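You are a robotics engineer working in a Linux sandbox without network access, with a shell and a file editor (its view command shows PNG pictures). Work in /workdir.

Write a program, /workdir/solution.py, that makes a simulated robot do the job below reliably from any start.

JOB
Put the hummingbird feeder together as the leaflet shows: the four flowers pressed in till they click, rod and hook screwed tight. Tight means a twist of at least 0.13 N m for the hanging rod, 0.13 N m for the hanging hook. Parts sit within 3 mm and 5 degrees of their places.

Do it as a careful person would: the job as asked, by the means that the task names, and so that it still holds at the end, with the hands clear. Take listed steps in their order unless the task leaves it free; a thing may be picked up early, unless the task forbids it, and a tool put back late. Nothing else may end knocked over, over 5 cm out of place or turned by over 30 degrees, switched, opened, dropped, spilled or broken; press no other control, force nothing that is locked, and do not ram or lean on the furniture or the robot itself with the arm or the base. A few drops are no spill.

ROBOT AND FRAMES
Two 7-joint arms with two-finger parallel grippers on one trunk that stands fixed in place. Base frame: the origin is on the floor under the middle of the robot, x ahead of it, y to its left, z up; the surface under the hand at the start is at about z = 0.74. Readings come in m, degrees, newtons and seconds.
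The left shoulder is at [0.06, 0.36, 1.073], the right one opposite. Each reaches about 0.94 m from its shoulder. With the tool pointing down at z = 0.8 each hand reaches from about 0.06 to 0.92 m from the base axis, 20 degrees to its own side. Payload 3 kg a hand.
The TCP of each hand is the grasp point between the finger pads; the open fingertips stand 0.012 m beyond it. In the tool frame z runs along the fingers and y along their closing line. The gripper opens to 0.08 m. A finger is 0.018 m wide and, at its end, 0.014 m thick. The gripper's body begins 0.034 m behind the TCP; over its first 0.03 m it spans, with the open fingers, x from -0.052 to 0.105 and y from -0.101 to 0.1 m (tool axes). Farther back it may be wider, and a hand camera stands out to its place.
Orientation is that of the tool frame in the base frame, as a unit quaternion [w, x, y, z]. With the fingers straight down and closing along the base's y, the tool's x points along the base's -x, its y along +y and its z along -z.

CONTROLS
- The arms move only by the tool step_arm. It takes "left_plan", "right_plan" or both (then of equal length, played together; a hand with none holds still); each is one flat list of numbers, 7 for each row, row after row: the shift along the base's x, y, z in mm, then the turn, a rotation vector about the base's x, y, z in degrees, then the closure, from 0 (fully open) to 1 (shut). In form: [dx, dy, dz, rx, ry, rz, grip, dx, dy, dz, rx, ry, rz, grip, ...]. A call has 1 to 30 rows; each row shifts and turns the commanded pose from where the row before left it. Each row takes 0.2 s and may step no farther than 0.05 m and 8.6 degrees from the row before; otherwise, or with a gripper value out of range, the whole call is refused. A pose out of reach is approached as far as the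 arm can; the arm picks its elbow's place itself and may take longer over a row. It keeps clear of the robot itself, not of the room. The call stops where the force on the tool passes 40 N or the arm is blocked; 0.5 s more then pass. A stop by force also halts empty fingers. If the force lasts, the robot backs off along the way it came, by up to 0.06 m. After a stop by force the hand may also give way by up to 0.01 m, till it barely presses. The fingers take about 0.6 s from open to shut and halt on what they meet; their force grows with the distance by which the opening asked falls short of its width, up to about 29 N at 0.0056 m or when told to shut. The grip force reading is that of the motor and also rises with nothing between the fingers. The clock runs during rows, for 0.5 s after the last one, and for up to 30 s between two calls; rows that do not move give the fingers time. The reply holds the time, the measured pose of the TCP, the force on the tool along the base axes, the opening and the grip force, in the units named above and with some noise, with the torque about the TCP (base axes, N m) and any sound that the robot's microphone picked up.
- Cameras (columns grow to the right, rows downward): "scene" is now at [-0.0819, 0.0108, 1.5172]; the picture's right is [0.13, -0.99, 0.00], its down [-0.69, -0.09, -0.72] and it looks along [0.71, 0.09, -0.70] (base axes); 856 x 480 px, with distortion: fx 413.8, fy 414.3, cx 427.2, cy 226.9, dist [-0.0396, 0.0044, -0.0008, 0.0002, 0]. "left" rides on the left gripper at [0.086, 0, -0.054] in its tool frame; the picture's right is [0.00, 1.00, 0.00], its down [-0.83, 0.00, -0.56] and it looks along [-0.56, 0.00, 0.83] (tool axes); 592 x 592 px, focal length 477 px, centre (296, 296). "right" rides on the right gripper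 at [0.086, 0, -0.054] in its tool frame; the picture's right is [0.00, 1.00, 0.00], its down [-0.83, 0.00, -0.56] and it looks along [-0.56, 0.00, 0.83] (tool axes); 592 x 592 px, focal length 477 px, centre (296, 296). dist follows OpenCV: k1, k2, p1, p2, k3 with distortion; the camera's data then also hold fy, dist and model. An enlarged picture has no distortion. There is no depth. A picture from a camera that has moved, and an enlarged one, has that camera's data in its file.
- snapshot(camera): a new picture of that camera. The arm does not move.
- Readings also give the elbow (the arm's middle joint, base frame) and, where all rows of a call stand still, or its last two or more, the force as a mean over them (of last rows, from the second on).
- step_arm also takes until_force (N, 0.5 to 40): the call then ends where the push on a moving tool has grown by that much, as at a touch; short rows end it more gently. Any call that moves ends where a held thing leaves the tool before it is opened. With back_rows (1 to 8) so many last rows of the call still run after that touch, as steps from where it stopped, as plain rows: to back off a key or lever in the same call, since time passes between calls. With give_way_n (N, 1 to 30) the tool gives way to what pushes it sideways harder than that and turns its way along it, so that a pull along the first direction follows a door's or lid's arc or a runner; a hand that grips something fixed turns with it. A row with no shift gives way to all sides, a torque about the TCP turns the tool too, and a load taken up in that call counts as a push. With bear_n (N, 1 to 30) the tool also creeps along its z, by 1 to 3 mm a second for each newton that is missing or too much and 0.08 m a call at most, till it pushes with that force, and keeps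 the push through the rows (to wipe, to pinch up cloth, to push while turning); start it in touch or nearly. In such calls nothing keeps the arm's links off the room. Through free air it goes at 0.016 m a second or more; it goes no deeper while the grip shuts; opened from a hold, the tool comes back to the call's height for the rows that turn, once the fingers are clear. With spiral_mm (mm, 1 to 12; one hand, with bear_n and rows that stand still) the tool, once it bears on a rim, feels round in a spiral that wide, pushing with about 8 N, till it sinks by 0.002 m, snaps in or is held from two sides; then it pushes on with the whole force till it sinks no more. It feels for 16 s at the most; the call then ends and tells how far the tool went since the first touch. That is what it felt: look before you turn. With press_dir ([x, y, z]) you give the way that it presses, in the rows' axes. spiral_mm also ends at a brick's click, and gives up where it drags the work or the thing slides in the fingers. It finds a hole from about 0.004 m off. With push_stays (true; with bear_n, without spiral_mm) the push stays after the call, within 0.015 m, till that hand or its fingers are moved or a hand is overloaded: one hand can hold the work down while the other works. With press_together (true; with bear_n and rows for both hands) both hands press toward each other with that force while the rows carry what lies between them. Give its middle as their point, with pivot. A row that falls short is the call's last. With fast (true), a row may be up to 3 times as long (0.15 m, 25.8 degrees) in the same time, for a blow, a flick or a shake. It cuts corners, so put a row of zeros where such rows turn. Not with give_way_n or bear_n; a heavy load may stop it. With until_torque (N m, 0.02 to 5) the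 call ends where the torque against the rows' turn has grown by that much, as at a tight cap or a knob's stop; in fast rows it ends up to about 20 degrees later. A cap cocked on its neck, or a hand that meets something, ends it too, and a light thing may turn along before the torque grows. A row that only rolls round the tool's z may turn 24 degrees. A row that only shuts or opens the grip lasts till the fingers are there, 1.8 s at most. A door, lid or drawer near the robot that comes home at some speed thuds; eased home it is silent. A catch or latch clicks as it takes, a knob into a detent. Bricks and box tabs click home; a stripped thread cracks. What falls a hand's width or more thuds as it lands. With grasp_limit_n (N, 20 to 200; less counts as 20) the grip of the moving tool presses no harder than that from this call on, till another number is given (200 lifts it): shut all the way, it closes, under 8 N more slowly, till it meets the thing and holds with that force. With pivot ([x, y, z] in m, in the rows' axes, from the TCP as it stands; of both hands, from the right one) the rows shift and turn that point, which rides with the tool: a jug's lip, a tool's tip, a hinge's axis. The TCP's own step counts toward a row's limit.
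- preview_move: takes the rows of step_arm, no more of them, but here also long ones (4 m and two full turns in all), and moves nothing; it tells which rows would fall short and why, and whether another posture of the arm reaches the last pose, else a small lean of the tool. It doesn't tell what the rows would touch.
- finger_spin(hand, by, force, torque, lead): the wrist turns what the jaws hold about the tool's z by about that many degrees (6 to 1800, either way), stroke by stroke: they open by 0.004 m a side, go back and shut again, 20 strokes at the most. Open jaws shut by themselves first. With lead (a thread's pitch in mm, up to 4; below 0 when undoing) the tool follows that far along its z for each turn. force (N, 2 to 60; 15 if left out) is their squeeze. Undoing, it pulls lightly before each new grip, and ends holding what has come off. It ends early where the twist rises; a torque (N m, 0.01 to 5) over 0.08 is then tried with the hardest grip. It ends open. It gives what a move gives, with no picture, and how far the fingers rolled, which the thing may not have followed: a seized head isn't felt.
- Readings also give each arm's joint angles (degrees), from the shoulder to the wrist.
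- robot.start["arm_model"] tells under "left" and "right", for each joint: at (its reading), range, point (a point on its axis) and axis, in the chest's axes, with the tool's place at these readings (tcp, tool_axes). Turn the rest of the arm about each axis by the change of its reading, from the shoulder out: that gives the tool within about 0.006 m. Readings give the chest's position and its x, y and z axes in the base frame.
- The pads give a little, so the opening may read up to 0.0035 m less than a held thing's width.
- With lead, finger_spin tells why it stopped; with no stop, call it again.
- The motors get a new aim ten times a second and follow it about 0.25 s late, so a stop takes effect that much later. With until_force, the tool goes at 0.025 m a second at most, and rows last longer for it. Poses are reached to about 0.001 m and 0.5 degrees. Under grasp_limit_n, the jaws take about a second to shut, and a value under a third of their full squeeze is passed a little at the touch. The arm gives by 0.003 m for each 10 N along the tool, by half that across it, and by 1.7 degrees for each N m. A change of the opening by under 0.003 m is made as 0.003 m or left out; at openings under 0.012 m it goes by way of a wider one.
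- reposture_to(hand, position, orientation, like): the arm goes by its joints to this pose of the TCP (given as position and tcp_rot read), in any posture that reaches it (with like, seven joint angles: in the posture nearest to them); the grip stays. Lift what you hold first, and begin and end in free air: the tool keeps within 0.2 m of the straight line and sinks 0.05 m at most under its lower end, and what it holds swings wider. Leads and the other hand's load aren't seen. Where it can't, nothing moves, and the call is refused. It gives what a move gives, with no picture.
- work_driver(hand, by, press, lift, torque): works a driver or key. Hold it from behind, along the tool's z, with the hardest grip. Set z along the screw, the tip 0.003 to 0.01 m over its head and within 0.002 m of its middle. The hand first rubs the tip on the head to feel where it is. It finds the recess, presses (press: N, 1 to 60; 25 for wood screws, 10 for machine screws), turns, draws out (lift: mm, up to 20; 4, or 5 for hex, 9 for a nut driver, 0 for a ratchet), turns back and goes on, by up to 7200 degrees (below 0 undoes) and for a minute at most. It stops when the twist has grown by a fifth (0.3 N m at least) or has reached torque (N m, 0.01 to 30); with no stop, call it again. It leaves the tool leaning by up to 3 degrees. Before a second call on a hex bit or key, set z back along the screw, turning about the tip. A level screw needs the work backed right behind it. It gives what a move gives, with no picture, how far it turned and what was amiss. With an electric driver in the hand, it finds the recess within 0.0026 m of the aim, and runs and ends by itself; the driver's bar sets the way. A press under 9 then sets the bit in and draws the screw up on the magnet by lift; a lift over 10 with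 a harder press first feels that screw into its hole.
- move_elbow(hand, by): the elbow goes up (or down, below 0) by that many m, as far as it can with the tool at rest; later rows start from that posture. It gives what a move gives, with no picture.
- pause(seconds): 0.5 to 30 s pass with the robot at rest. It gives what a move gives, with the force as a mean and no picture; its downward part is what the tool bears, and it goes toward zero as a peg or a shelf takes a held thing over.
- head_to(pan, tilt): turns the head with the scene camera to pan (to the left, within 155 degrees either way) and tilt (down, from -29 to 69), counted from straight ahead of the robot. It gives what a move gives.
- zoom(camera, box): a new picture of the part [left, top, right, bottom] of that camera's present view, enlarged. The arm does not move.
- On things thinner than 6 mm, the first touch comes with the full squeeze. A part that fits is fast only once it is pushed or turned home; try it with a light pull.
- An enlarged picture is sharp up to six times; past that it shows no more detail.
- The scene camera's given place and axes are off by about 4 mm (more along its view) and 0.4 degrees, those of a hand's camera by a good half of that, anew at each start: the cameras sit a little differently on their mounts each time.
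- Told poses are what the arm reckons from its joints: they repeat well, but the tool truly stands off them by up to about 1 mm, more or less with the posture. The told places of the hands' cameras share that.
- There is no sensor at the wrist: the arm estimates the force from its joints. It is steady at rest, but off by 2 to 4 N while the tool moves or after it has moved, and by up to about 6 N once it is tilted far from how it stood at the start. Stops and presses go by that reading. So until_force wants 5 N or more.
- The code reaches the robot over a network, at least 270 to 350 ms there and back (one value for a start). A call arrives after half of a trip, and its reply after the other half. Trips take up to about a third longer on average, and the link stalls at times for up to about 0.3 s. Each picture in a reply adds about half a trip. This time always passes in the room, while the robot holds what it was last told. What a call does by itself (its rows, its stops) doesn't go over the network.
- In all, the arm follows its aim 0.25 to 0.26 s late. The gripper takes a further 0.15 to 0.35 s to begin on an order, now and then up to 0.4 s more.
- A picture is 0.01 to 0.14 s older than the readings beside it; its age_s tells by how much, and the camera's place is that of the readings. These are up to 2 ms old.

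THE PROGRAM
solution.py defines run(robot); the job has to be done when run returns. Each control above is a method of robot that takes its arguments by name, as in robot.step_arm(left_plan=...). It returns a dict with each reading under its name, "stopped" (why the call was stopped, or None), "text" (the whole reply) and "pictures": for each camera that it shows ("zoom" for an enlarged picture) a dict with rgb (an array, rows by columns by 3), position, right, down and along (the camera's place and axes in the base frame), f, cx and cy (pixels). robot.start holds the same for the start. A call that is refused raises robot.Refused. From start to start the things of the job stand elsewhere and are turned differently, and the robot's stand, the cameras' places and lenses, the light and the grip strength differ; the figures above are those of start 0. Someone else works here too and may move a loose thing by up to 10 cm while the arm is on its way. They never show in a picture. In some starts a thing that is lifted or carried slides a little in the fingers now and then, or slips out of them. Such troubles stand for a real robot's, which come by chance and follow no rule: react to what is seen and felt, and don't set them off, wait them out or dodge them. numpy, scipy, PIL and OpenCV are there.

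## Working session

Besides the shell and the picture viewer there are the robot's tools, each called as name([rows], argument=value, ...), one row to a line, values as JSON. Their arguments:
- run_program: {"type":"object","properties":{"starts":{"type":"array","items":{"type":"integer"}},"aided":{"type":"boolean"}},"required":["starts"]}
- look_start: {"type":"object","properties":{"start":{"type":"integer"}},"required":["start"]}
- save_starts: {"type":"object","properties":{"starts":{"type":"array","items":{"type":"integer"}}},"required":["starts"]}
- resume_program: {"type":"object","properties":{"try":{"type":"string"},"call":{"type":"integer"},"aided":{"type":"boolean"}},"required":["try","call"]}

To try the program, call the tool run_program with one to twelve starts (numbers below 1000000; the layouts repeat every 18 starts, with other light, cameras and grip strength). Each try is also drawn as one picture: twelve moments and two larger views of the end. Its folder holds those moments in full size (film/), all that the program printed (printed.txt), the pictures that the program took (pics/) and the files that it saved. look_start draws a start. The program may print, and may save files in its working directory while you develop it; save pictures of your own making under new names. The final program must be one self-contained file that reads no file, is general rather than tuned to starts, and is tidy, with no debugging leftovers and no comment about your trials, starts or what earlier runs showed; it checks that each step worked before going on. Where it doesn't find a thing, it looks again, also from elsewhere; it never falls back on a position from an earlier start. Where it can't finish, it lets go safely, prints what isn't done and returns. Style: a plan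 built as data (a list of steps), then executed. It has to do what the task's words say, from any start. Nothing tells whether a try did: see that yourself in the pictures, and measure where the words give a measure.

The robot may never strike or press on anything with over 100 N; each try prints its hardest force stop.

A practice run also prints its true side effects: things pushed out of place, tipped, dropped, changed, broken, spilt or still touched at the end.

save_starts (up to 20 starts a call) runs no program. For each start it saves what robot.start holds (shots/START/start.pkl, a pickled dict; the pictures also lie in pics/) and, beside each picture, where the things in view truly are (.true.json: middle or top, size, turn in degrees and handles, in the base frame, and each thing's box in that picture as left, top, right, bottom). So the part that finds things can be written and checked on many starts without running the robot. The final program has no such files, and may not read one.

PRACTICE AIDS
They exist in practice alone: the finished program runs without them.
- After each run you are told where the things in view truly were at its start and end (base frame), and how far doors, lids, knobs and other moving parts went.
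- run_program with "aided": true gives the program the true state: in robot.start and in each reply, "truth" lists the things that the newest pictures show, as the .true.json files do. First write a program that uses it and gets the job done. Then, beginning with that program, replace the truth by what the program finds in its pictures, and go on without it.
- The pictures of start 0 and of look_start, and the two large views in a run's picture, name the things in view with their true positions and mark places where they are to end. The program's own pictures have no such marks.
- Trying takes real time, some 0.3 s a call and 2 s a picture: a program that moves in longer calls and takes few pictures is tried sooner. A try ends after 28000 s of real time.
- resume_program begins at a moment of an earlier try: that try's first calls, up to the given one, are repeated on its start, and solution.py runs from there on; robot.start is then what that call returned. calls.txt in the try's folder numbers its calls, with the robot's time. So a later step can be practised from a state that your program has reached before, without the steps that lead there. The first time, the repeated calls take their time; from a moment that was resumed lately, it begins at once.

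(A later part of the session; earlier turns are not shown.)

```bash
cd /workdir; ls -la . dev runs | head -150; wc -l dev/*.py; cat dev/mk.sh
```

```text
.:
total 18188
drwxr-xr-x  8 agent agent    4096 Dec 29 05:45 .
drwxr-xr-x 22 root  root     4096 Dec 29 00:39 ..
drwxr-xr-x  2 agent agent    4096 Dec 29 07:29 __pycache__
-rw-r--r--  1 agent agent     503 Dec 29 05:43 a.txt
-rw-r--r--  1 agent agent     463 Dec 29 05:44 b.txt
drwxr-xr-x  3 agent agent    4096 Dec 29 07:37 dev
-rw-r--r--  1 agent agent 3904440 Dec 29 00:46 m0.png
-rw-r--r--  1 agent agent 3850660 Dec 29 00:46 m1.png
-rw-r--r--  1 agent agent 3740166 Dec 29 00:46 m2.png
drwxr-xr-x  2 agent agent    4096 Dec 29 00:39 pics
drwxr-xr-x 53 agent agent    4096 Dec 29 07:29 runs
drwxr-xr-x 20 agent agent    4096 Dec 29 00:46 shots
-rw-r--r--  1 agent agent   91659 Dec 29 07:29 solution.py
drwxr-xr-x  3 agent agent    4096 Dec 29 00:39 start0
-rw-r--r--  1 agent agent 1090403 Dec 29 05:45 v.png
-rw-r--r--  1 agent agent 2198886 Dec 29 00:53 v1.png
-rw-r--r--  1 agent agent 3687194 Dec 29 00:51 v2.png

dev:
total 13116
drwxr-xr-x 3 agent agent    4096 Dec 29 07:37 .
drwxr-xr-x 8 agent agent    4096 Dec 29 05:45 ..
-rw-r--r-- 1 agent agent     488 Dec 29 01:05 M.pkl
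-rw-r--r-- 1 agent agent     454 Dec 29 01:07 M2.pkl
-rw-r--r-- 1 agent agent     288 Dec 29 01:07 ML.pkl
-rw-r--r-- 1 agent agent    3389 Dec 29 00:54 base.py
-rw-r--r-- 1 agent agent  466987 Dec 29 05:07 col.pkl
-rw-r--r-- 1 agent agent    2718 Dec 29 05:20 dimfit.py
-rw-r--r-- 1 agent agent    3414 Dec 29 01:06 dims.py
-rw-r--r-- 1 agent agent    1589 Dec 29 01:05 dims2.py
-rw-r--r-- 1 agent agent    2468 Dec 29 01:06 dims3.py
-rw-r--r-- 1 agent agent    2837 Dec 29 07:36 dv.py
-rw-r--r-- 1 agent agent    1024 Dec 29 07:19 e1.py
-rw-r--r-- 1 agent agent     602 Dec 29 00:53 feat.py
-rw-r--r-- 1 agent agent    3741 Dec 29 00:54 kin.py
-rwxr-xr-x 1 agent agent     327 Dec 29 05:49 mk.sh
-rw-r--r-- 1 agent agent     786 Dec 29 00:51 mont.py
-rw-r--r-- 1 agent agent    1461 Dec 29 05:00 mounts.pkl
drwxr-xr-x 2 agent agent    4096 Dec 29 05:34 old
-rw-r--r-- 1 agent agent    2736 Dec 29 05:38 p1_basics.py
-rw-r--r-- 1 agent agent    5822 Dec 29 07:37 p2_shapes.py
-rw-r--r-- 1 agent agent   18061 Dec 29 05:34 p3_vision.py
-rw-r--r-- 1 agent agent    6317 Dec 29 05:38 p4_arm.py
-rw-r--r-- 1 agent agent    7838 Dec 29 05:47 p5_hand.py
-rw-r--r-- 1 agent agent    4702 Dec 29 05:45 p6_scene.py
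-rw-r--r-- 1 agent agent   12789 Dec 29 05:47 p7_planner.py
-rw-r--r-- 1 agent agent   25252 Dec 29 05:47 p8_builder.py
-rw-r--r-- 1 agent agent    1824 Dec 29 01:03 rect.py
-rw-r--r-- 1 agent agent    1049 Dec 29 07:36 t.py
-rw-r--r-- 1 agent agent    1321 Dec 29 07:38 t2.py
-rw-r--r-- 1 agent agent    1249 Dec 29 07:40 t3.py
-rw-r--r-- 1 agent agent    1472 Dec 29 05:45 t_plan.py
-rw-r--r-- 1 agent agent    1778 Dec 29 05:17 t_survey.py
-rw-r--r-- 1 agent agent 4207602 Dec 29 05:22 world0.pkl
-rw-r--r-- 1 agent agent    1804 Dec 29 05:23 world1.pkl
-rw-r--r-- 1 agent agent    1804 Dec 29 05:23 world10.pkl
-rw-r--r-- 1 agent agent    1804 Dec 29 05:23 world11.pkl
-rw-r--r-- 1 agent agent 2104722 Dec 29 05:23 world12.pkl
-rw-r--r-- 1 agent agent 2104722 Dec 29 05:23 world13.pkl
-rw-r--r-- 1 agent agent    1804 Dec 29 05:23 world14.pkl
-rw-r--r-- 1 agent agent    1804 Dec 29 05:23 world15.pkl
-rw-r--r-- 1 agent agent    1804 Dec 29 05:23 world16.pkl
-rw-r--r-- 1 agent agent    1804 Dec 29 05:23 world17.pkl
-rw-r--r-- 1 agent agent    1804 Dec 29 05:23 world2.pkl
-rw-r--r-- 1 agent agent    1804 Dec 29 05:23 world3.pkl
-rw-r--r-- 1 agent agent    1804 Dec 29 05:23 world4.pkl
-rw-r--r-- 1 agent agent    1804 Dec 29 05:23 world5.pkl
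-rw-r--r-- 1 agent agent 2104722 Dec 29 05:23 world6.pkl
-rw-r--r-- 1 agent agent    1804 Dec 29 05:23 world7.pkl
-rw-r--r-- 1 agent agent    1804 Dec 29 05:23 world8.pkl
-rw-r--r-- 1 agent agent 2104722 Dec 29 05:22 world9.pkl
-rw-r--r-- 1 agent agent    3384 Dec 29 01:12 x1.py
-rw-r--r-- 1 agent agent    2674 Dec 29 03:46 x10.py
-rw-r--r-- 1 agent agent    3927 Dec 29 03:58 x11.py
-rw-r--r-- 1 agent agent    2327 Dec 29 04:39 x12.py
-rw-r--r-- 1 agent agent    2309 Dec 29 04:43 x13.py
-rw-r--r-- 1 agent agent    1156 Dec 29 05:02 x14.py
-rw-r--r-- 1 agent agent     962 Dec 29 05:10 x15.py
-rw-r--r-- 1 agent agent    3969 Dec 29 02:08 x2.py
-rw-r--r-- 1 agent agent    1736 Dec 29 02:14 x3.py
-rw-r--r-- 1 agent agent     960 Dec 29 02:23 x4.py
-rw-r--r-- 1 agent agent     645 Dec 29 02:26 x5.py
-rw-r--r-- 1 agent agent    1011 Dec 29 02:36 x6.py
-rw-r--r-- 1 agent agent    1035 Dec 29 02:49 x7.py
-rw-r--r-- 1 agent agent    1366 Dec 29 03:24 x8.py
-rw-r--r-- 1 agent agent    1258 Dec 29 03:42 x9.py
-rw-r--r-- 1 agent agent    2118 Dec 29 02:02 x_common.py
-rw-r--r-- 1 agent agent    7174 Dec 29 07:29 x_log.py

runs:
total 240
drwxr-xr-x 53 agent agent  4096 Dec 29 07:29 .
drwxr-xr-x  8 agent agent  4096 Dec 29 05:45 ..
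drwxr-xr-x  4 agent agent  4096 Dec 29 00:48 002_start1
drwxr-xr-x  4 agent agent  4096 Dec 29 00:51 003_start0
drwxr-xr-x  4 agent agent  4096 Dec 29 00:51 003_start1
drwxr-xr-x  4 agent agent  4096 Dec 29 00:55 004_start0
drwxr-xr-x  4 agent agent  4096 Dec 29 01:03 005_start0
drwxr-xr-x  4 agent agent  4096 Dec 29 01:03 005_start1
drwxr-xr-x  4 agent agent  4096 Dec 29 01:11 006_start1
drwxr-xr-x  4 agent agent  4096 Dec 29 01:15 007_start1
drwxr-xr-x  4 agent agent  4096 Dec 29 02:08 008_start1
drwxr-xr-x  4 agent agent  4096 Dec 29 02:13 009_start1
drwxr-xr-x  4 agent agent  4096 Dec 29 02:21 010_start1
drwxr-xr-x  4 agent agent  4096 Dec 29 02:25 011_start1
drwxr-xr-x  4 agent agent  4096 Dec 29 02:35 012_start1
drwxr-xr-x  4 agent agent  4096 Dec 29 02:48 013_start1
drwxr-xr-x  4 agent agent  4096 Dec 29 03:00 014_start1
drwxr-xr-x  4 agent agent  4096 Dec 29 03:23 015_start1
drwxr-xr-x  4 agent agent  4096 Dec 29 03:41 016_start1
drwxr-xr-x  4 agent agent  4096 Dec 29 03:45 017_start1
drwxr-xr-x  4 agent agent  4096 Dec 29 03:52 018_start1
drwxr-xr-x  4 agent agent  4096 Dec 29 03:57 019_start1
drwxr-xr-x  4 agent agent  4096 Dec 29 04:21 020_start1
drwxr-xr-x  4 agent agent  4096 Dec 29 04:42 021_start1
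drwxr-xr-x  4 agent agent  4096 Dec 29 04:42 021_start2
drwxr-xr-x  4 agent agent  4096 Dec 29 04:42 021_start3
drwxr-xr-x  4 agent agent  4096 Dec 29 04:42 021_start4
drwxr-xr-x  4 agent agent  4096 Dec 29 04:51 022_start1
drwxr-xr-x  4 agent agent  4096 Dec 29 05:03 023_start0
drwxr-xr-x  4 agent agent  4096 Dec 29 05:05 024_start1
drwxr-xr-x  4 agent agent  4096 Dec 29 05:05 024_start2
drwxr-xr-x  4 agent agent  4096 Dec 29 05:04 024_start3
drwxr-xr-x  4 agent agent  4096 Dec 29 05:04 024_start4
drwxr-xr-x  4 agent agent  4096 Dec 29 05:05 024_start5
drwxr-xr-x  4 agent agent  4096 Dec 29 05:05 024_start6
drwxr-xr-x  4 agent agent  4096 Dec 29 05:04 024_start7
drwxr-xr-x  4 agent agent  4096 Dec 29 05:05 024_start8
drwxr-xr-x  4 agent agent  4096 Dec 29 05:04 024_start9
drwxr-xr-x  4 agent agent  4096 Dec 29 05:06 025_start10
drwxr-xr-x  4 agent agent  4096 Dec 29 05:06 025_start11
drwxr-xr-x  4 agent agent  4096 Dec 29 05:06 025_start12
drwxr-xr-x  4 agent agent  4096 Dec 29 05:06 025_start13
drwxr-xr-x  4 agent agent  4096 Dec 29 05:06 025_start14
drwxr-xr-x  4 agent agent  4096 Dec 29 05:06 025_start15
drwxr-xr-x  4 agent agent  4096 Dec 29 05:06 025_start16
drwxr-xr-x  4 agent agent  4096 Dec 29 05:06 025_start17
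drwxr-xr-x  4 agent agent  4096 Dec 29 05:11 026_start0
drwxr-xr-x  4 agent agent 12288 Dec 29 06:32 027_start1
drwxr-xr-x  4 agent agent  4096 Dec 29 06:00 027_start15
drwxr-xr-x  4 agent agent  4096 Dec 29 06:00 027_start4
drwxr-xr-x  4 agent agent 20480 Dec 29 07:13 027_start7
drwxr-xr-x  4 agent agent  4096 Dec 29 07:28 028_start1
drwxr-xr-x  4 agent agent  4096 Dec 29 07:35 029_start1
    64 dev/base.py
    45 dev/dimfit.py
    48 dev/dims.py
    27 dev/dims2.py
    41 dev/dims3.py
    44 dev/dv.py
    16 dev/e1.py
    13 dev/feat.py
    77 dev/kin.py
    14 dev/mont.py
   114 dev/p1_basics.py
   134 dev/p2_shapes.py
   355 dev/p3_vision.py
   124 dev/p4_arm.py
   174 dev/p5_hand.py
    96 dev/p6_scene.py
   206 dev/p7_planner.py
   504 dev/p8_builder.py
    30 dev/rect.py
    16 dev/t.py
    23 dev/t2.py
    16 dev/t3.py
    24 dev/t_plan.py
    25 dev/t_survey.py
    41 dev/x1.py
    32 dev/x10.py
    50 dev/x11.py
    36 dev/x12.py
    36 dev/x13.py
    21 dev/x14.py
    16 dev/x15.py
    63 dev/x2.py
    25 dev/x3.py
    15 dev/x4.py
     9 dev/x5.py
    14 dev/x6.py
    14 dev/x7.py
    18 dev/x8.py
    18 dev/x9.py
    34 dev/x_common.py
   126 dev/x_log.py
  2798 total
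#!/bin/bash
# mk.sh [extra python line]: solution.py with logging;  mk.sh final: the plain program
cd /workdir
if [ "$1" = final ]; then cat dev/p[1-8]_*.py | sed -e :a -e '/^\n*$/{$d;N;ba' -e '}' > solution.py
else cat dev/p[1-8]_*.py dev/x_log.py > solution.py; echo "$1" >> solution.py; fi
python3 -m py_compile solution.py
```

```bash
cd /workdir; cat dev/p1_basics.py dev/p2_shapes.py dev/p3_vision.py
```

```text
"""Assembles the hummingbird feeder: dish, cover, four flowers, rod, ant moat, hook."""
import copy
from collections import namedtuple
from functools import cached_property

import cv2
import numpy as np
from scipy import ndimage
from scipy.spatial import ConvexHull
from scipy.spatial.distance import cdist
from scipy.spatial.transform import Rotation as Rot

MM = 0.001
TABLE = 0.74
HANDS = ("left", "right")
X, Y, UP = np.eye(3)
DOWN = np.diag([-1., 1., -1.])


class Trouble(Exception):
    """A step did not work out."""


class Refusal(Trouble):
    """The robot did not accept a call."""


# ---------------------------------------------------------------- poses

def unit(v):
    return v / (np.linalg.norm(v, axis=-1, keepdims=True) + 1e-12)


def norm(v):
    return np.linalg.norm(v, axis=-1)


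def turn(axis, degrees):
    return Rot.from_rotvec(np.multiply.outer(np.radians(degrees), axis)).as_matrix()


def angle(a, b):
    return np.degrees(np.arccos(np.clip(np.sum(unit(a) * unit(b), -1), -1, 1)))


def heading(v):
    return np.degrees(np.arctan2(v[..., 1], v[..., 0]))


def wrapped(degrees, period=360):
    return (degrees + period / 2) % period - period / 2


def swing(a, b):
    """The shortest turn that brings direction a onto b."""
    axis = np.cross(a, b)
    return turn(unit(axis if norm(axis) > 1e-9 else np.cross(a, [.6, .8, .01])), angle(a, b))


def pose(p=(0, 0, 0), R=np.eye(3)):
    p, R = np.asarray(p, float), np.asarray(R, float)
    T = np.zeros(np.broadcast_shapes(p.shape[:-1], R.shape[:-2]) + (4, 4))
    T[..., :3, :3], T[..., :3, 3], T[..., 3, 3] = R, p, 1
    return T


def place(T):
    return T[..., :3, 3]


def axes(T):
    return T[..., :3, :3]


def axis(T):
    return T[..., :3, 2]


def inverse(T):
    return np.linalg.inv(T)


def carry(T, points):
    """Points given in the frame T, in the frame that T is given in."""
    points = np.asarray(points, float)
    if points.ndim == 1:
        return axes(T) @ points + place(T)
    return points @ np.swapaxes(axes(T), -1, -2) + place(T)[..., None, :]


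def shifted(T, by):
    return pose(place(T) + by, axes(T))


def turned(T, R, about):
    return pose(about + (R @ (place(T) - about)[..., None])[..., 0], R @ axes(T))


def upright(T):
    return pose(place(T), swing(axis(T), UP) @ axes(T))


def difference(a, b):
    """The shift (m) and the turn (rotation vector, degrees) from pose a to pose b."""
    return place(b) - place(a), Rot.from_matrix(axes(b) @ np.swapaxes(axes(a), -1, -2)).as_rotvec(degrees=True)


def skew(v):
    v = np.asarray(v, float)
    k = np.zeros(v.shape[:-1] + (3, 3))
    k[..., 0, 1], k[..., 0, 2], k[..., 1, 2] = -v[..., 2], v[..., 1], -v[..., 0]
    return k - np.swapaxes(k, -1, -2)


# ---------------------------------------------------------------- the parts, in mm, each standing on its own z axis

def circle(radius, z, centre=(0, 0), n=32):
    a = np.linspace(0, 2 * np.pi, n, endpoint=False)
    return np.c_[centre[0] + radius * np.cos(a), centre[1] + radius * np.sin(a), np.full(n, float(z))]


def lathe(*profile, centre=(0, 0), n=32):
    """A convex body of revolution from (radius, height) pairs."""
    return np.vstack([circle(r, z, centre, n) for r, z in profile])


def block(x, y, z):
    return np.array([(a, b, c) for a in x for b in y for c in z], float)


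def wire(path, radius):
    """Convex pieces of a round wire along a path."""
    path = np.asarray(path, float)
    along = unit(np.gradient(path, axis=0))
    rings = [p + circle(radius, 0, n=10) @ swing(UP, t).T for p, t in zip(path, along)]
    return [np.vstack(pair) for pair in zip(rings, rings[1:])]


def around(points, count):
    return [np.asarray(points, float) @ turn(UP, a).T for a in np.arange(count) * 360 / count]


def hole(radius, z, centre=(0, 0), feature="dark"):
    """The rim of a hole as a mark: points, outward directions, the way they face, feature."""
    return circle(radius, z, centre, 40), circle(1, 0, n=40), UP, feature


def line(start, end, outward, feature):
    return np.linspace(start, end, 24), np.tile(outward, (24, 1)), None, feature


def skin(piece, density):
    """Points strewn over the surface of a convex piece, `density` to the square metre."""
    faces = piece[ConvexHull(piece).simplices]
    areas = norm(np.cross(faces[:, 1] - faces[:, 0], faces[:, 2] - faces[:, 0])) / 2
    chance = np.random.default_rng(0)
    picked = chance.choice(len(faces), int(areas.sum() * density) + 1, p=areas / areas.sum())
    return np.einsum("nk,nkj->nj", chance.dirichlet((1, 1, 1), len(picked)), faces[picked])


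def thinned(points, spacing):
    return points[np.unique(np.round(points / spacing), axis=0, return_index=True)[1]]


class Shape:
    """Convex pieces that make up the outline, plus marks: further edges at which a feature drops.

    `repeat` is the turn about its axis after which it looks the same (0: any).
    """

    def __init__(self, name, colour, repeat, pieces, marks=()):
        self.name, self.colour, self.repeat = name, colour, repeat
        self.pieces = [np.asarray(p, float) * MM for p in pieces]
        self.marks = [(points * MM, *rest) for points, *rest in marks]
        self.corners = np.vstack(self.pieces or [mark[0] for mark in self.marks])
        self.height = self.corners[:, 2].max()
        self.middle = UP * self.height / 2
        self.radius = norm(self.corners - self.middle).max()

    @cached_property
    def cloud(self):
        return thinned(np.vstack([self.corners, *(skin(piece, 1e6) for piece in self.pieces)]), 2 * MM)

    @cached_property
    def sparse(self):
        return thinned(self.cloud, 8 * MM)


def flower_shape():
    petal = np.vstack([circle(7.9, 12.8, (8.7, 0), 20), circle(2, 11, (6, 0), 8)])
    return Shape("flower", "yellow", 60, [lathe((8, 8.7), (8, 21.7), (6.7, 23)),
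                                          lathe((3.55, 0), (4.4, 1.5), (4.4, 8.7)), *around(petal, 6)], [hole(3, 23)])


def rod_shape():
    return Shape("rod", "yellow", 0, [lathe((10.85, 0), (10.85, 2.7), (6.4, 5.6)), lathe((6.4, 5.6), (6.4, 14.5), (2.7, 19)),
                                      lathe((2.7, 19), (2.7, 127.8), (2, 129)),
                                      lathe((9.3, 75.9), (10.3, 76.9), (10.3, 93.1), (9.3, 94.1))])


def hook_shape():
    a = np.radians(np.linspace(-49, 172, 11))
    loop = np.c_[15 * np.cos(a), 0 * a, 43 + 15 * np.sin(a)]
    path = [(0, 0, 18), (0, 0, 24), *loop, (loop[-1, 0], 0, 40.4)]
    return Shape("hook", "yellow", 360, [lathe((9.9, 0), (10.9, 1), (10.9, 13), (9.9, 14), (2.5, 18)), *wire(path, 2)])


def moat_shape():
    return Shape("moat", "red", 0, [lathe((21.2, 0), (23.65, 2.15), (25.15, 21), n=48), lathe((6.5, 0), (6.5, 24))],
                 [hole(3.5, 24), hole(22.85, 21)])


def cover_shape():
    perch = circle(93, 17, n=48)
    spokes = around(wire([(74, 0, 7.1), (93, 0, 17)], 1.8)[0] @ turn(UP, 45).T, 4)
    return Shape("cover", "red", 90, [lathe((78, 0), (78, 7.5), (14.5, 14), n=64), lathe((14.5, 12), (14.5, 23), (13.5, 24)),
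                                      *wire(np.vstack([perch, perch[:1]]), 2.45), *spokes],
                 [hole(4.55, 10.1, centre, "dull") for centre in around((51.9, 0, 0), 4)])


def dish_shape():
    return Shape("dish", "pale", 0, [lathe((57.5, 0), (66.2, 5.1), (73.1, 19.5), (74.1, 34), n=64),
                                     lathe((6.75, 0), (6.75, 52), (4.75, 54)),
                                     lathe((2.9, 54), (2.9, 64))])


def board_shape():
    rims = [*around(block((-110, 110), (75, 80), (0, 14)), 2), *around(block((105, 110), (-80, 80), (0, 14)), 2)]
    pins = [lathe((2.3, 8), (2.3, top), centre=(x, 32), n=8) for x, top in ((-62, 26), (0, 20), (68, 20))]
    return Shape("board", "wood", 360, [block((-110, 110), (-80, 80), (0, 8)), *rims, block((-100, 100), (-50, -26), (8, 21)), *pins],
                 [hole(4.8, 21, (x, -38)) for x in (-75, -25, 25, 75)])


def pads_shape(opening):
    marks = []
    for side in (-1, 1):
        def at(x, y, z):
            return x, side * (opening / MM / 2 + y), z
        marks += [line(at(7.5, 2, 10.5), at(7.5, 8, 10.5), UP, "pad"), line(at(-9, 2, -5.1), at(-9, 6, -5.1), -X, "pad"),
                  line(at(8.6, 9.3, -4), at(8.6, 9.3, 8), side * Y, "dark"),
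                  line(at(7, 8.25, -5.1), at(-7, 8.25, -5.1), side * Y, "dark")]
    return Shape("pads", None, 360, [], marks)


FLOWER, ROD, HOOK, MOAT = flower_shape(), rod_shape(), hook_shape(), moat_shape()
COVER, DISH, BOARD = cover_shape(), dish_shape(), board_shape()


# ---------------------------------------------------------------- pictures and model fitting

TABLE_HUE = np.array([1.37, 1, 0.75])


class View:
    """A picture, the pose of its camera (right, down, along) and what screens things from it."""

    def __init__(self, picture, camera, screens=(), balance=1.):
        self.camera, self.screens = camera, list(screens)
        self.rgb, self.f = picture["rgb"] * np.float32(balance), picture["f"]
        self.centre = np.array([picture["cx"], picture["cy"]]) - 0.5
        self.size = np.array(self.rgb.shape[1::-1])
        self.features, self.nearest, self.cell = {}, None, 1

    @property
    def eye(self):
        return place(self.camera)

    def moved(self, shift):
        view = copy.copy(self)
        view.camera = shifted(self.camera, shift)
        return view

    def depth(self, points):
        return (points - self.eye) @ axis(self.camera)

    def project(self, points):
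        local = (points - self.eye) @ axes(self.camera)
        return self.centre + self.f * local[..., :2] / np.maximum(local[..., 2:], 0.01)

    def inside(self, uv, margin=2):
        return np.all((uv >= margin) & (uv <= self.size - 1 - margin), -1)

    def among(self, things, colour, point):
        """This view with other things in it: they screen what lies behind them, and blur outlines of their own colour."""
        view = copy.copy(self)
        view.cell = max(2., 2.5 * MM * self.f / max(self.depth(point), 0.03))
        view.nearest = np.full((2, *np.int32(self.size // view.cell + 1)), 9., np.float32)
        for thing in things:
            points = thing.cloud
            uv = self.project(points)
            keep = self.inside(uv, 0)
            cells, depth = tuple(np.int32(uv[keep] // view.cell).T), self.depth(points[keep])
            np.minimum.at(view.nearest[0], cells, depth)
            np.minimum.at(view.nearest[1], cells, depth * (thing.shape.colour != colour))
        return view

    def hidden(self, points, outline=True, behind=9 * MM):
        """Which points lie outside the picture, behind another thing, or behind a box of a gripper."""
        uv = self.project(points)
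        hidden = ~self.inside(uv, 3)
        if self.nearest is not None:
            cells = np.int32(np.clip(uv, 0, self.size - 1) // self.cell)
            hidden |= self.nearest[int(outline), cells[:, 0], cells[:, 1]] < self.depth(points) - behind
        for frame, half in self.screens:
            hidden |= blocked(self.eye, points, frame, half)
        return hidden

    def feature(self, name):
        """A picture in which the named colour is high; about 1 on a part and 0 on the table."""
        if name not in self.features:
            r, g, b = cv2.split(cv2.GaussianBlur(self.rgb, (0, 0), 1.5 if name == "wood" else 0.8))
            if name == "yellow":
                value = (np.minimum(r, g) - b) / np.sqrt(g + b + 30) / 2.5 - 0.8
            elif name == "red":
                value = (r - 2 * g + b) / np.sqrt(r + g + 30) / 5 - 0.25
            elif name == "wood":
                value = np.minimum(np.log((g + 6) ** 2 / (r + 6) / (b + 6)) / 0.15 + 0.3, 1.3)
            elif name == "pale":
                value = np.log((b + 10) / (r + 10)) / 0.4 + np.log(b + 10) / 1.5 - 1.6
            elif name == "pad":
                value = np.log(b + 10) - 1.7 * np.log(r + 10)
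            elif name == "dull":
                value = -np.log(np.maximum(r - g, 0) + 15)
            else:
                value = -np.log(r + g + b + 15)
            self.features[name] = value
        return self.features[name]

    def sample(self, picture, uv):
        uv = uv.astype(np.float32)
        return cv2.remap(picture, uv[..., 0], uv[..., 1], cv2.INTER_LINEAR, borderMode=cv2.BORDER_REPLICATE)

    def mask(self, colour, grown):
        """Where the picture has that colour, grown by so many pixels."""
        return cv2.dilate(np.uint8(self.feature(colour) > 0.33), disc(grown))


def disc(radius):
    return cv2.getStructuringElement(cv2.MORPH_ELLIPSE, (2 * int(round(radius)) + 1,) * 2)


def blocked(eye, points, frame, half):
    """Which lines of sight pass through a box."""
    start, way = carry(inverse(frame), eye), (points - eye) @ axes(frame)
    way[np.abs(way) < 1e-9] = 1e-9
    a, b = (-half - start) / way, (half - start) / way
    enter, leave = np.minimum(a, b).max(1), np.maximum(a, b).min(1)
    return (enter < leave) & (enter > 0) & (enter < 1)


def silhouette(shape, T, view):
    """The mask that a shape covers, and the hull of each piece (corners in space, corners in the picture)."""
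    mask, hulls = np.zeros(view.size[::-1], np.uint8), []
    for piece in shape.pieces:
        points = carry(T, piece)
        uv = np.clip(view.project(points), -9000, 9000)
        order = cv2.convexHull(uv.astype(np.float32), returnPoints=False)[:, 0]
        cv2.fillConvexPoly(mask, np.round(uv[order] * 16).astype(np.int32), 1, cv2.LINE_8, 4)
        hulls.append((points[order], uv[order]))
    return mask, hulls


def along_loop(points, uv, spacing):
    """Evenly spaced points of a closed convex line, with their outward normals in the picture."""
    steps = np.roll(uv, -1, 0) - uv
    lengths = norm(steps) + 1e-9
    ends = np.cumsum(lengths)
    at = np.arange(spacing / 2, ends[-1], max(spacing, ends[-1] / 600))
    i = np.searchsorted(ends, at)
    share = ((at - ends[i]) / lengths[i] + 1)[:, None]
    normals = unit(steps[i][:, ::-1] * [1, -1])
    normals *= np.sign(np.sum(normals * (uv[i] - uv.mean(0))))
    return points[i] + share * (np.roll(points, -1, 0) - points)[i], normals


def edges(shape, T, view):
    """The visible edges of a shape as (points, normals, feature)."""
    groups = []
    if shape.pieces:
        mask, hulls = silhouette(shape, T, view)
        spacing = np.clip(np.sqrt(mask.sum()) / 40, 2, 7)
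        points, normals = map(np.vstack, zip(*(along_loop(*hull, spacing) for hull in hulls)))
        beyond = np.clip(np.round(view.project(points) + 2 * normals).astype(int), 0, view.size - 1)
        free = mask[beyond[:, 1], beyond[:, 0]] == 0
        groups.append((points[free], normals[free], shape.colour))
    for points, outward, facing, feature in shape.marks:
        points = carry(T, points)
        if facing is None or unit(view.eye - points[0]) @ axes(T) @ facing > 0.3:
            uv = view.project(points)
            normals = unit(np.gradient(uv, axis=0)[:, ::-1] * [1, -1])
            out = view.project(points + outward @ axes(T).T * MM) - uv
            groups.append((points, normals * np.sign(np.sum(normals * out, 1, keepdims=True)), feature))
    for points, normals, feature in groups:
        keep = ~view.hidden(points, feature == shape.colour)
        if keep.any():
            yield points[keep], normals[keep], feature


def find_edges(view, feature, uv, normals, reach):
    """How far along each normal the feature drops (pixels), and how clearly."""
    step = max(0.7, reach / 10)
    at = np.arange(-14, 15) * step
    values = view.sample(view.feature(feature), uv[:, None] + at[:, None] * normals[:, None])
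    if feature in ("yellow", "red"):
        values = np.tanh(1.5 * (values - 0.4)) / 1.5
    kernel = np.array([.25, .4, .35, 0, -.35, -.4, -.25])
    drop = np.lib.stride_tricks.sliding_window_view(values, 7, axis=1) @ kernel
    at = at[3:-3]
    best = np.argmax((drop * np.exp(-0.5 * (at / (9 * step)) ** 2))[:, 1:-1], 1) + 1
    rows = np.arange(len(uv))
    a, b, c = drop[rows, best - 1], drop[rows, best], drop[rows, best + 1]
    fraction = np.clip((a - c) / (2 * np.minimum(a - 2 * b + c, -1e-6)), -1, 1)
    return at[best] + fraction * step, np.clip((b - 0.06) / 0.2, 0, 1)


def match(shape, T, view, reach):
    """Edge points of the shape, the direction in space that each one measures, its miss (m), its clearness."""
    found = []
    for points, normals, feature in edges(shape, T, view):
        uv, scale = view.project(points), view.depth(points) / view.f
        offset, clear = find_edges(view, feature, uv, normals, reach / scale.mean())
        slope = np.sum(normals * (uv - view.centre), 1) / view.f
        found.append((points, np.c_[normals, -slope] @ axes(view.camera).T, offset * scale, clear))
    return [np.concatenate(column) for column in zip(*found)]


Fit = namedtuple("Fit", "pose score support views")
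FREE = (10, 10, 10, 30, 30, 30)
STANDING = (10, 10, 0.1, 0.1, 0.1, 30)
FINE = (4, 3, 2, 1.5, 1, 0.7, 0.7)
COARSE = (10, 7, 5, 3, 2, 1.5, 1.5)


def fit_together(shapes, starts, view_sets, doubts, reaches=FINE, slack=1.):
    """Refines the poses of shapes on their edges in the same views. A doubt (mm, degrees) ties each to its start.

    Each camera may be off by `slack` (mm); the views come back with that taken out.
    The score is the share of the visible outline that lies on a clear edge; the support is hits less misses.
    """
    poses, own = list(starts), 6 * len(shapes)
    offsets = np.zeros((len(view_sets[0]), 3))
    spread = np.r_[np.ravel(np.multiply(doubts, [MM] * 3 + [np.radians(1)] * 3)),
                   np.repeat(np.broadcast_to(slack, len(offsets)), 3) * MM]
    for reach in np.array(reaches) * MM:
        middles = [carry(T, shape.middle) for shape, T in zip(shapes, poses)]
        back = [np.r_[carry(start, shape.middle) - middle, np.radians(difference(T, start)[1])]
                for shape, start, T, middle in zip(shapes, starts, poses, middles)]
        H, g, hits = np.diag(spread ** -2), np.r_[np.ravel(back), -offsets.ravel()] / spread ** 2, [[] for _ in shapes]
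        for k, i in np.ndindex(len(shapes), len(offsets)):
            view = view_sets[k][i].moved(offsets[i])
            found = match(shapes[k], poses[k], view, reach)
            if not found or len(found[0]) < 20:
                continue
            points, way, miss, clear = found
            pixel = view.depth(middles[k]) / view.f
            weight = clear / (1 + (miss / max(0.35 * reach, pixel)) ** 2) ** 2
            weight *= 40 / max(len(miss), 80) / max(0.15 * MM, 0.15 * reach, pixel) ** 2
            J = np.zeros((len(way), len(g)))
            J[:, 6 * k:6 * k + 6] = np.c_[way, np.cross(points - middles[k], way)]
            J[:, own + 3 * i:own + 3 * i + 3] = -way
            H += J.T @ (J * weight[:, None])
            g += J.T @ (miss * weight)
            hits[k].extend(clear * (np.abs(miss) < max(0.5 * MM, 1.3 * pixel)))
        step = np.linalg.solve(H, g)
        poses = [shifted(turned(T, Rot.from_rotvec(by[3:]).as_matrix(), middle), by[:3])
                 for T, middle, by in zip(poses, middles, step[:own].reshape(-1, 6))]
        offsets = offsets + step[own:].reshape(-1, 3)
    return [Fit(T, sum(hit) / max(len(hit), 1), 2 * sum(hit) - len(hit) if hit else -np.inf,
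                [view.moved(by) for view, by in zip(views, offsets)]) for T, hit, views in zip(poses, hits, view_sets)]


def fit(shape, start, views, doubt=FREE, **options):
    return fit_together([shape], [start], [views], [doubt], **options)[0]


def best_fit(shape, starts, views, *how, **options):
    return max((fit(shape, start, views, *how, **options) for start in starts), key=lambda found: found.support)


# ---------------------------------------------------------------- finding parts whose place is not known

def grid(*spans):
    return np.stack(np.meshgrid(*spans, indexing="ij"), -1)


def flat_guesses(shape, views, centre, floor):
    """Poses of a big part that stands at a known height, from where its outline parts its colour from the rest."""
    step, plate = 3 * MM, shape.pieces[0]
    level = floor + plate[np.argmax(norm(plate[:, :2]) + 0.01 * plate[:, 2]), 2]
    spots = grid(np.arange(0.38, 1.05, step), centre[1] + np.arange(-0.42, 0.42, step), [level])[:, :, 0]
    picture = np.zeros(spots.shape[:2], np.float32)
    for view in views:
        values = view.sample(view.feature(shape.colour), view.project(spots))
        seen = ~view.hidden(spots.reshape(-1, 3)).reshape(values.shape)
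        picture += seen * np.clip(values - np.median(values[seen]), 0, 1)
    best = (-np.inf, None, None)
    for yaw in np.arange(0, 180 if shape is BOARD else 1, 3):
        outline = cv2.convexHull(np.int32(np.round((plate @ turn(UP, yaw).T)[:, 1::-1] / step) + 55))
        mask = cv2.fillConvexPoly(np.zeros((111, 111), np.float32), outline, 1)
        inner, outer = mask - cv2.erode(mask, disc(6)), cv2.dilate(mask, disc(4)) - mask
        response = cv2.filter2D(picture, -1, inner / inner.sum() - outer / outer.sum(), borderType=cv2.BORDER_CONSTANT)
        if response.max() > best[0]:
            best = response.max(), spots.reshape(-1, 3)[np.argmax(response)], yaw
    spins = {BOARD: (0, 180), COVER: range(0, 90, 10)}.get(shape, (0,))
    return [pose([*best[1][:2], floor], turn(UP, best[2] + spin)) for spin in spins]


def lumps(colour, views, centre, known):
    """Point sets in space that have the colour in all views and belong to no known thing; tall or big ones first."""
    spots = grid(np.arange(0.44, 0.97, 4 * MM), centre[1] + np.arange(-0.36, 0.36, 4 * MM), np.arange(TABLE + 2 * MM, 0.89, 4 * MM))
    full = np.ones(spots.shape[:3], bool)
    for view in views:
        mask = view.mask(colour, 2)
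        for thing in known:
            if thing.shape.colour == colour:
                mask &= 1 - cv2.dilate(silhouette(thing.shape, thing.pose, view)[0], disc(5))
        uv = np.int32(np.clip(view.project(spots[full]) + 0.5, 0, view.size - 1))
        full[full] = (mask[uv[:, 1], uv[:, 0]] > 0) & view.inside(uv)
    labels = ndimage.label(full, np.ones((3, 3, 3)))[0]
    found = [spots[box][labels[box] == i + 1] for i, box in enumerate(ndimage.find_objects(labels))]
    found = [p for p in found if len(p) > 40 and p[:, 2].min() < TABLE + 0.07 and np.ptp(p, axis=0).max() < 0.19]
    return sorted(found, key=lambda p: (np.ptp(p[:, 2]) < 0.1, p[:, 2].min() > TABLE + 0.02, -len(p)))


def orientations(shape):
    """Orientations that cover all the ways in which a shape may lie."""
    count = 1200 if shape is ROD else 400
    z = np.linspace(1, -1, count)
    ways = turn(UP, np.arange(count) * 137.508) @ turn(Y, np.degrees(np.arccos(z)))
    return (ways[:, None] @ turn(UP, np.arange(0, max(shape.repeat, 1), 30))).reshape(-1, 3, 3)


def loose_guesses(shape, views, point, play=0.0225, count=8):
    """The poses near a point in which the shape covers most of its colour and least else, and by how much."""
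    cell, turns = 2.5 * MM, orientations(shape)
    half, slide = int(shape.radius / cell) + 1, int(play / cell)
    side, span = 2 * half + 1, np.arange(-half - slide, half + slide + 1) * cell
    points = thinned(shape.cloud - shape.middle, 2.2 * MM).astype(np.float32) / cell
    merit, frames, shifts = np.zeros(len(turns)), [], []
    for view in views:
        frame = (swing(axis(view.camera), point - view.eye) @ axes(view.camera))[:, :2]
        spots = point + grid(span, span) @ frame.T
        scale = view.f / view.depth(point)
        mask = cv2.blur(np.float32(view.mask(shape.colour, 1.1 * MM * scale)), (max(1, int(cell * scale)),) * 2)
        evidence = 1.7 * view.sample(mask, view.project(spots)) - 0.7
        evidence[view.hidden(spots.reshape(-1, 3), behind=0.03).reshape(evidence.shape)] = 0
        windows = np.lib.stride_tricks.sliding_window_view(evidence, (side, side)).reshape(-1, side * side)
        cells = np.int32(points @ np.float32(np.swapaxes(turns, 1, 2) @ frame) + half + 0.5)
        covered = np.zeros((len(turns), side * side), np.float32)
        np.put_along_axis(covered, cells[..., 0] * side + cells[..., 1], 1, 1)
        merits = covered @ windows.T
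        merit += merits.max(1)
        frames.append(frame.T)
        shifts.append((np.c_[np.divmod(merits.argmax(1), 2 * slide + 1)] - slide) * cell)
    frames, shifts = np.vstack(frames), np.hstack(shifts)
    offsets = shifts @ np.linalg.pinv(frames).T
    merit *= np.exp(-(norm(offsets @ frames.T - shifts) / (15 * MM)) ** 2)
    picked = []
    for i in np.argsort(-merit)[:300]:
        if len(picked) < count and all(angle(turns[i][:, 2], turns[j][:, 2]) > 15 or shape.repeat
                                       and angle(turns[i][:, 0], turns[j][:, 0]) > 20 for j in picked):
            picked.append(i)
    return merit.max(), [pose(point + offsets[i] - turns[i] @ shape.middle, turns[i]) for i in picked]


def recognise(shapes, views, point):
    """The thing of one of these shapes that lies near the point, or None."""
    guesses = {shape: loose_guesses(shape, views, point) for shape in shapes}
    for shape in sorted(guesses, key=lambda s: -guesses[s][0]):
        rough = [fit(shape, T, views, reaches=(5, 4, 3, 2, 1.5, 1)) for T in guesses[shape][1]]
        starts = [found.pose for found in sorted(rough, key=lambda found: -found.support)[:2]]
        if shape is FLOWER:
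            starts += [starts[0] @ pose(R=turn(UP, 30)), starts[0] @ pose(UP * 25.6 * MM, turn(X, 180))]
        if shape is MOAT:
            starts += [starts[0] @ pose(UP * 22 * MM, turn(X, 180))]
        found = best_fit(shape, starts, views)
        if found.score > 0.55:
            return Thing(shape, found.pose)


def near_edge(picture):
    """The x of the table's near edge: where its lit top begins in the scene camera's picture."""
    xs = np.arange(0.36, 0.6, 2 * MM)
    spots = grid(xs, np.linspace(-0.15, 0.35, 60), [TABLE])[:, :, 0]
    local = (spots - picture["position"]) @ np.transpose([picture[way] for way in ("right", "down", "along")])
    uv = np.float32(picture["f"] * local[..., :2] / local[..., 2:] + [picture["cx"], picture["cy"]])
    red = np.log(cv2.remap(np.float32(picture["rgb"][..., 0]), uv[..., 0], uv[..., 1], cv2.INTER_LINEAR) + 10)
    return xs[np.argmax(np.median(red[3:] - red[:-3], 1)) + 2]


class Thing:
    def __init__(self, shape, T):
        self.shape, self.pose = shape, T

    @property
    def cloud(self):
        return carry(self.pose, self.shape.cloud)

    @property
    def middle(self):
        return carry(self.pose, self.shape.middle)
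```

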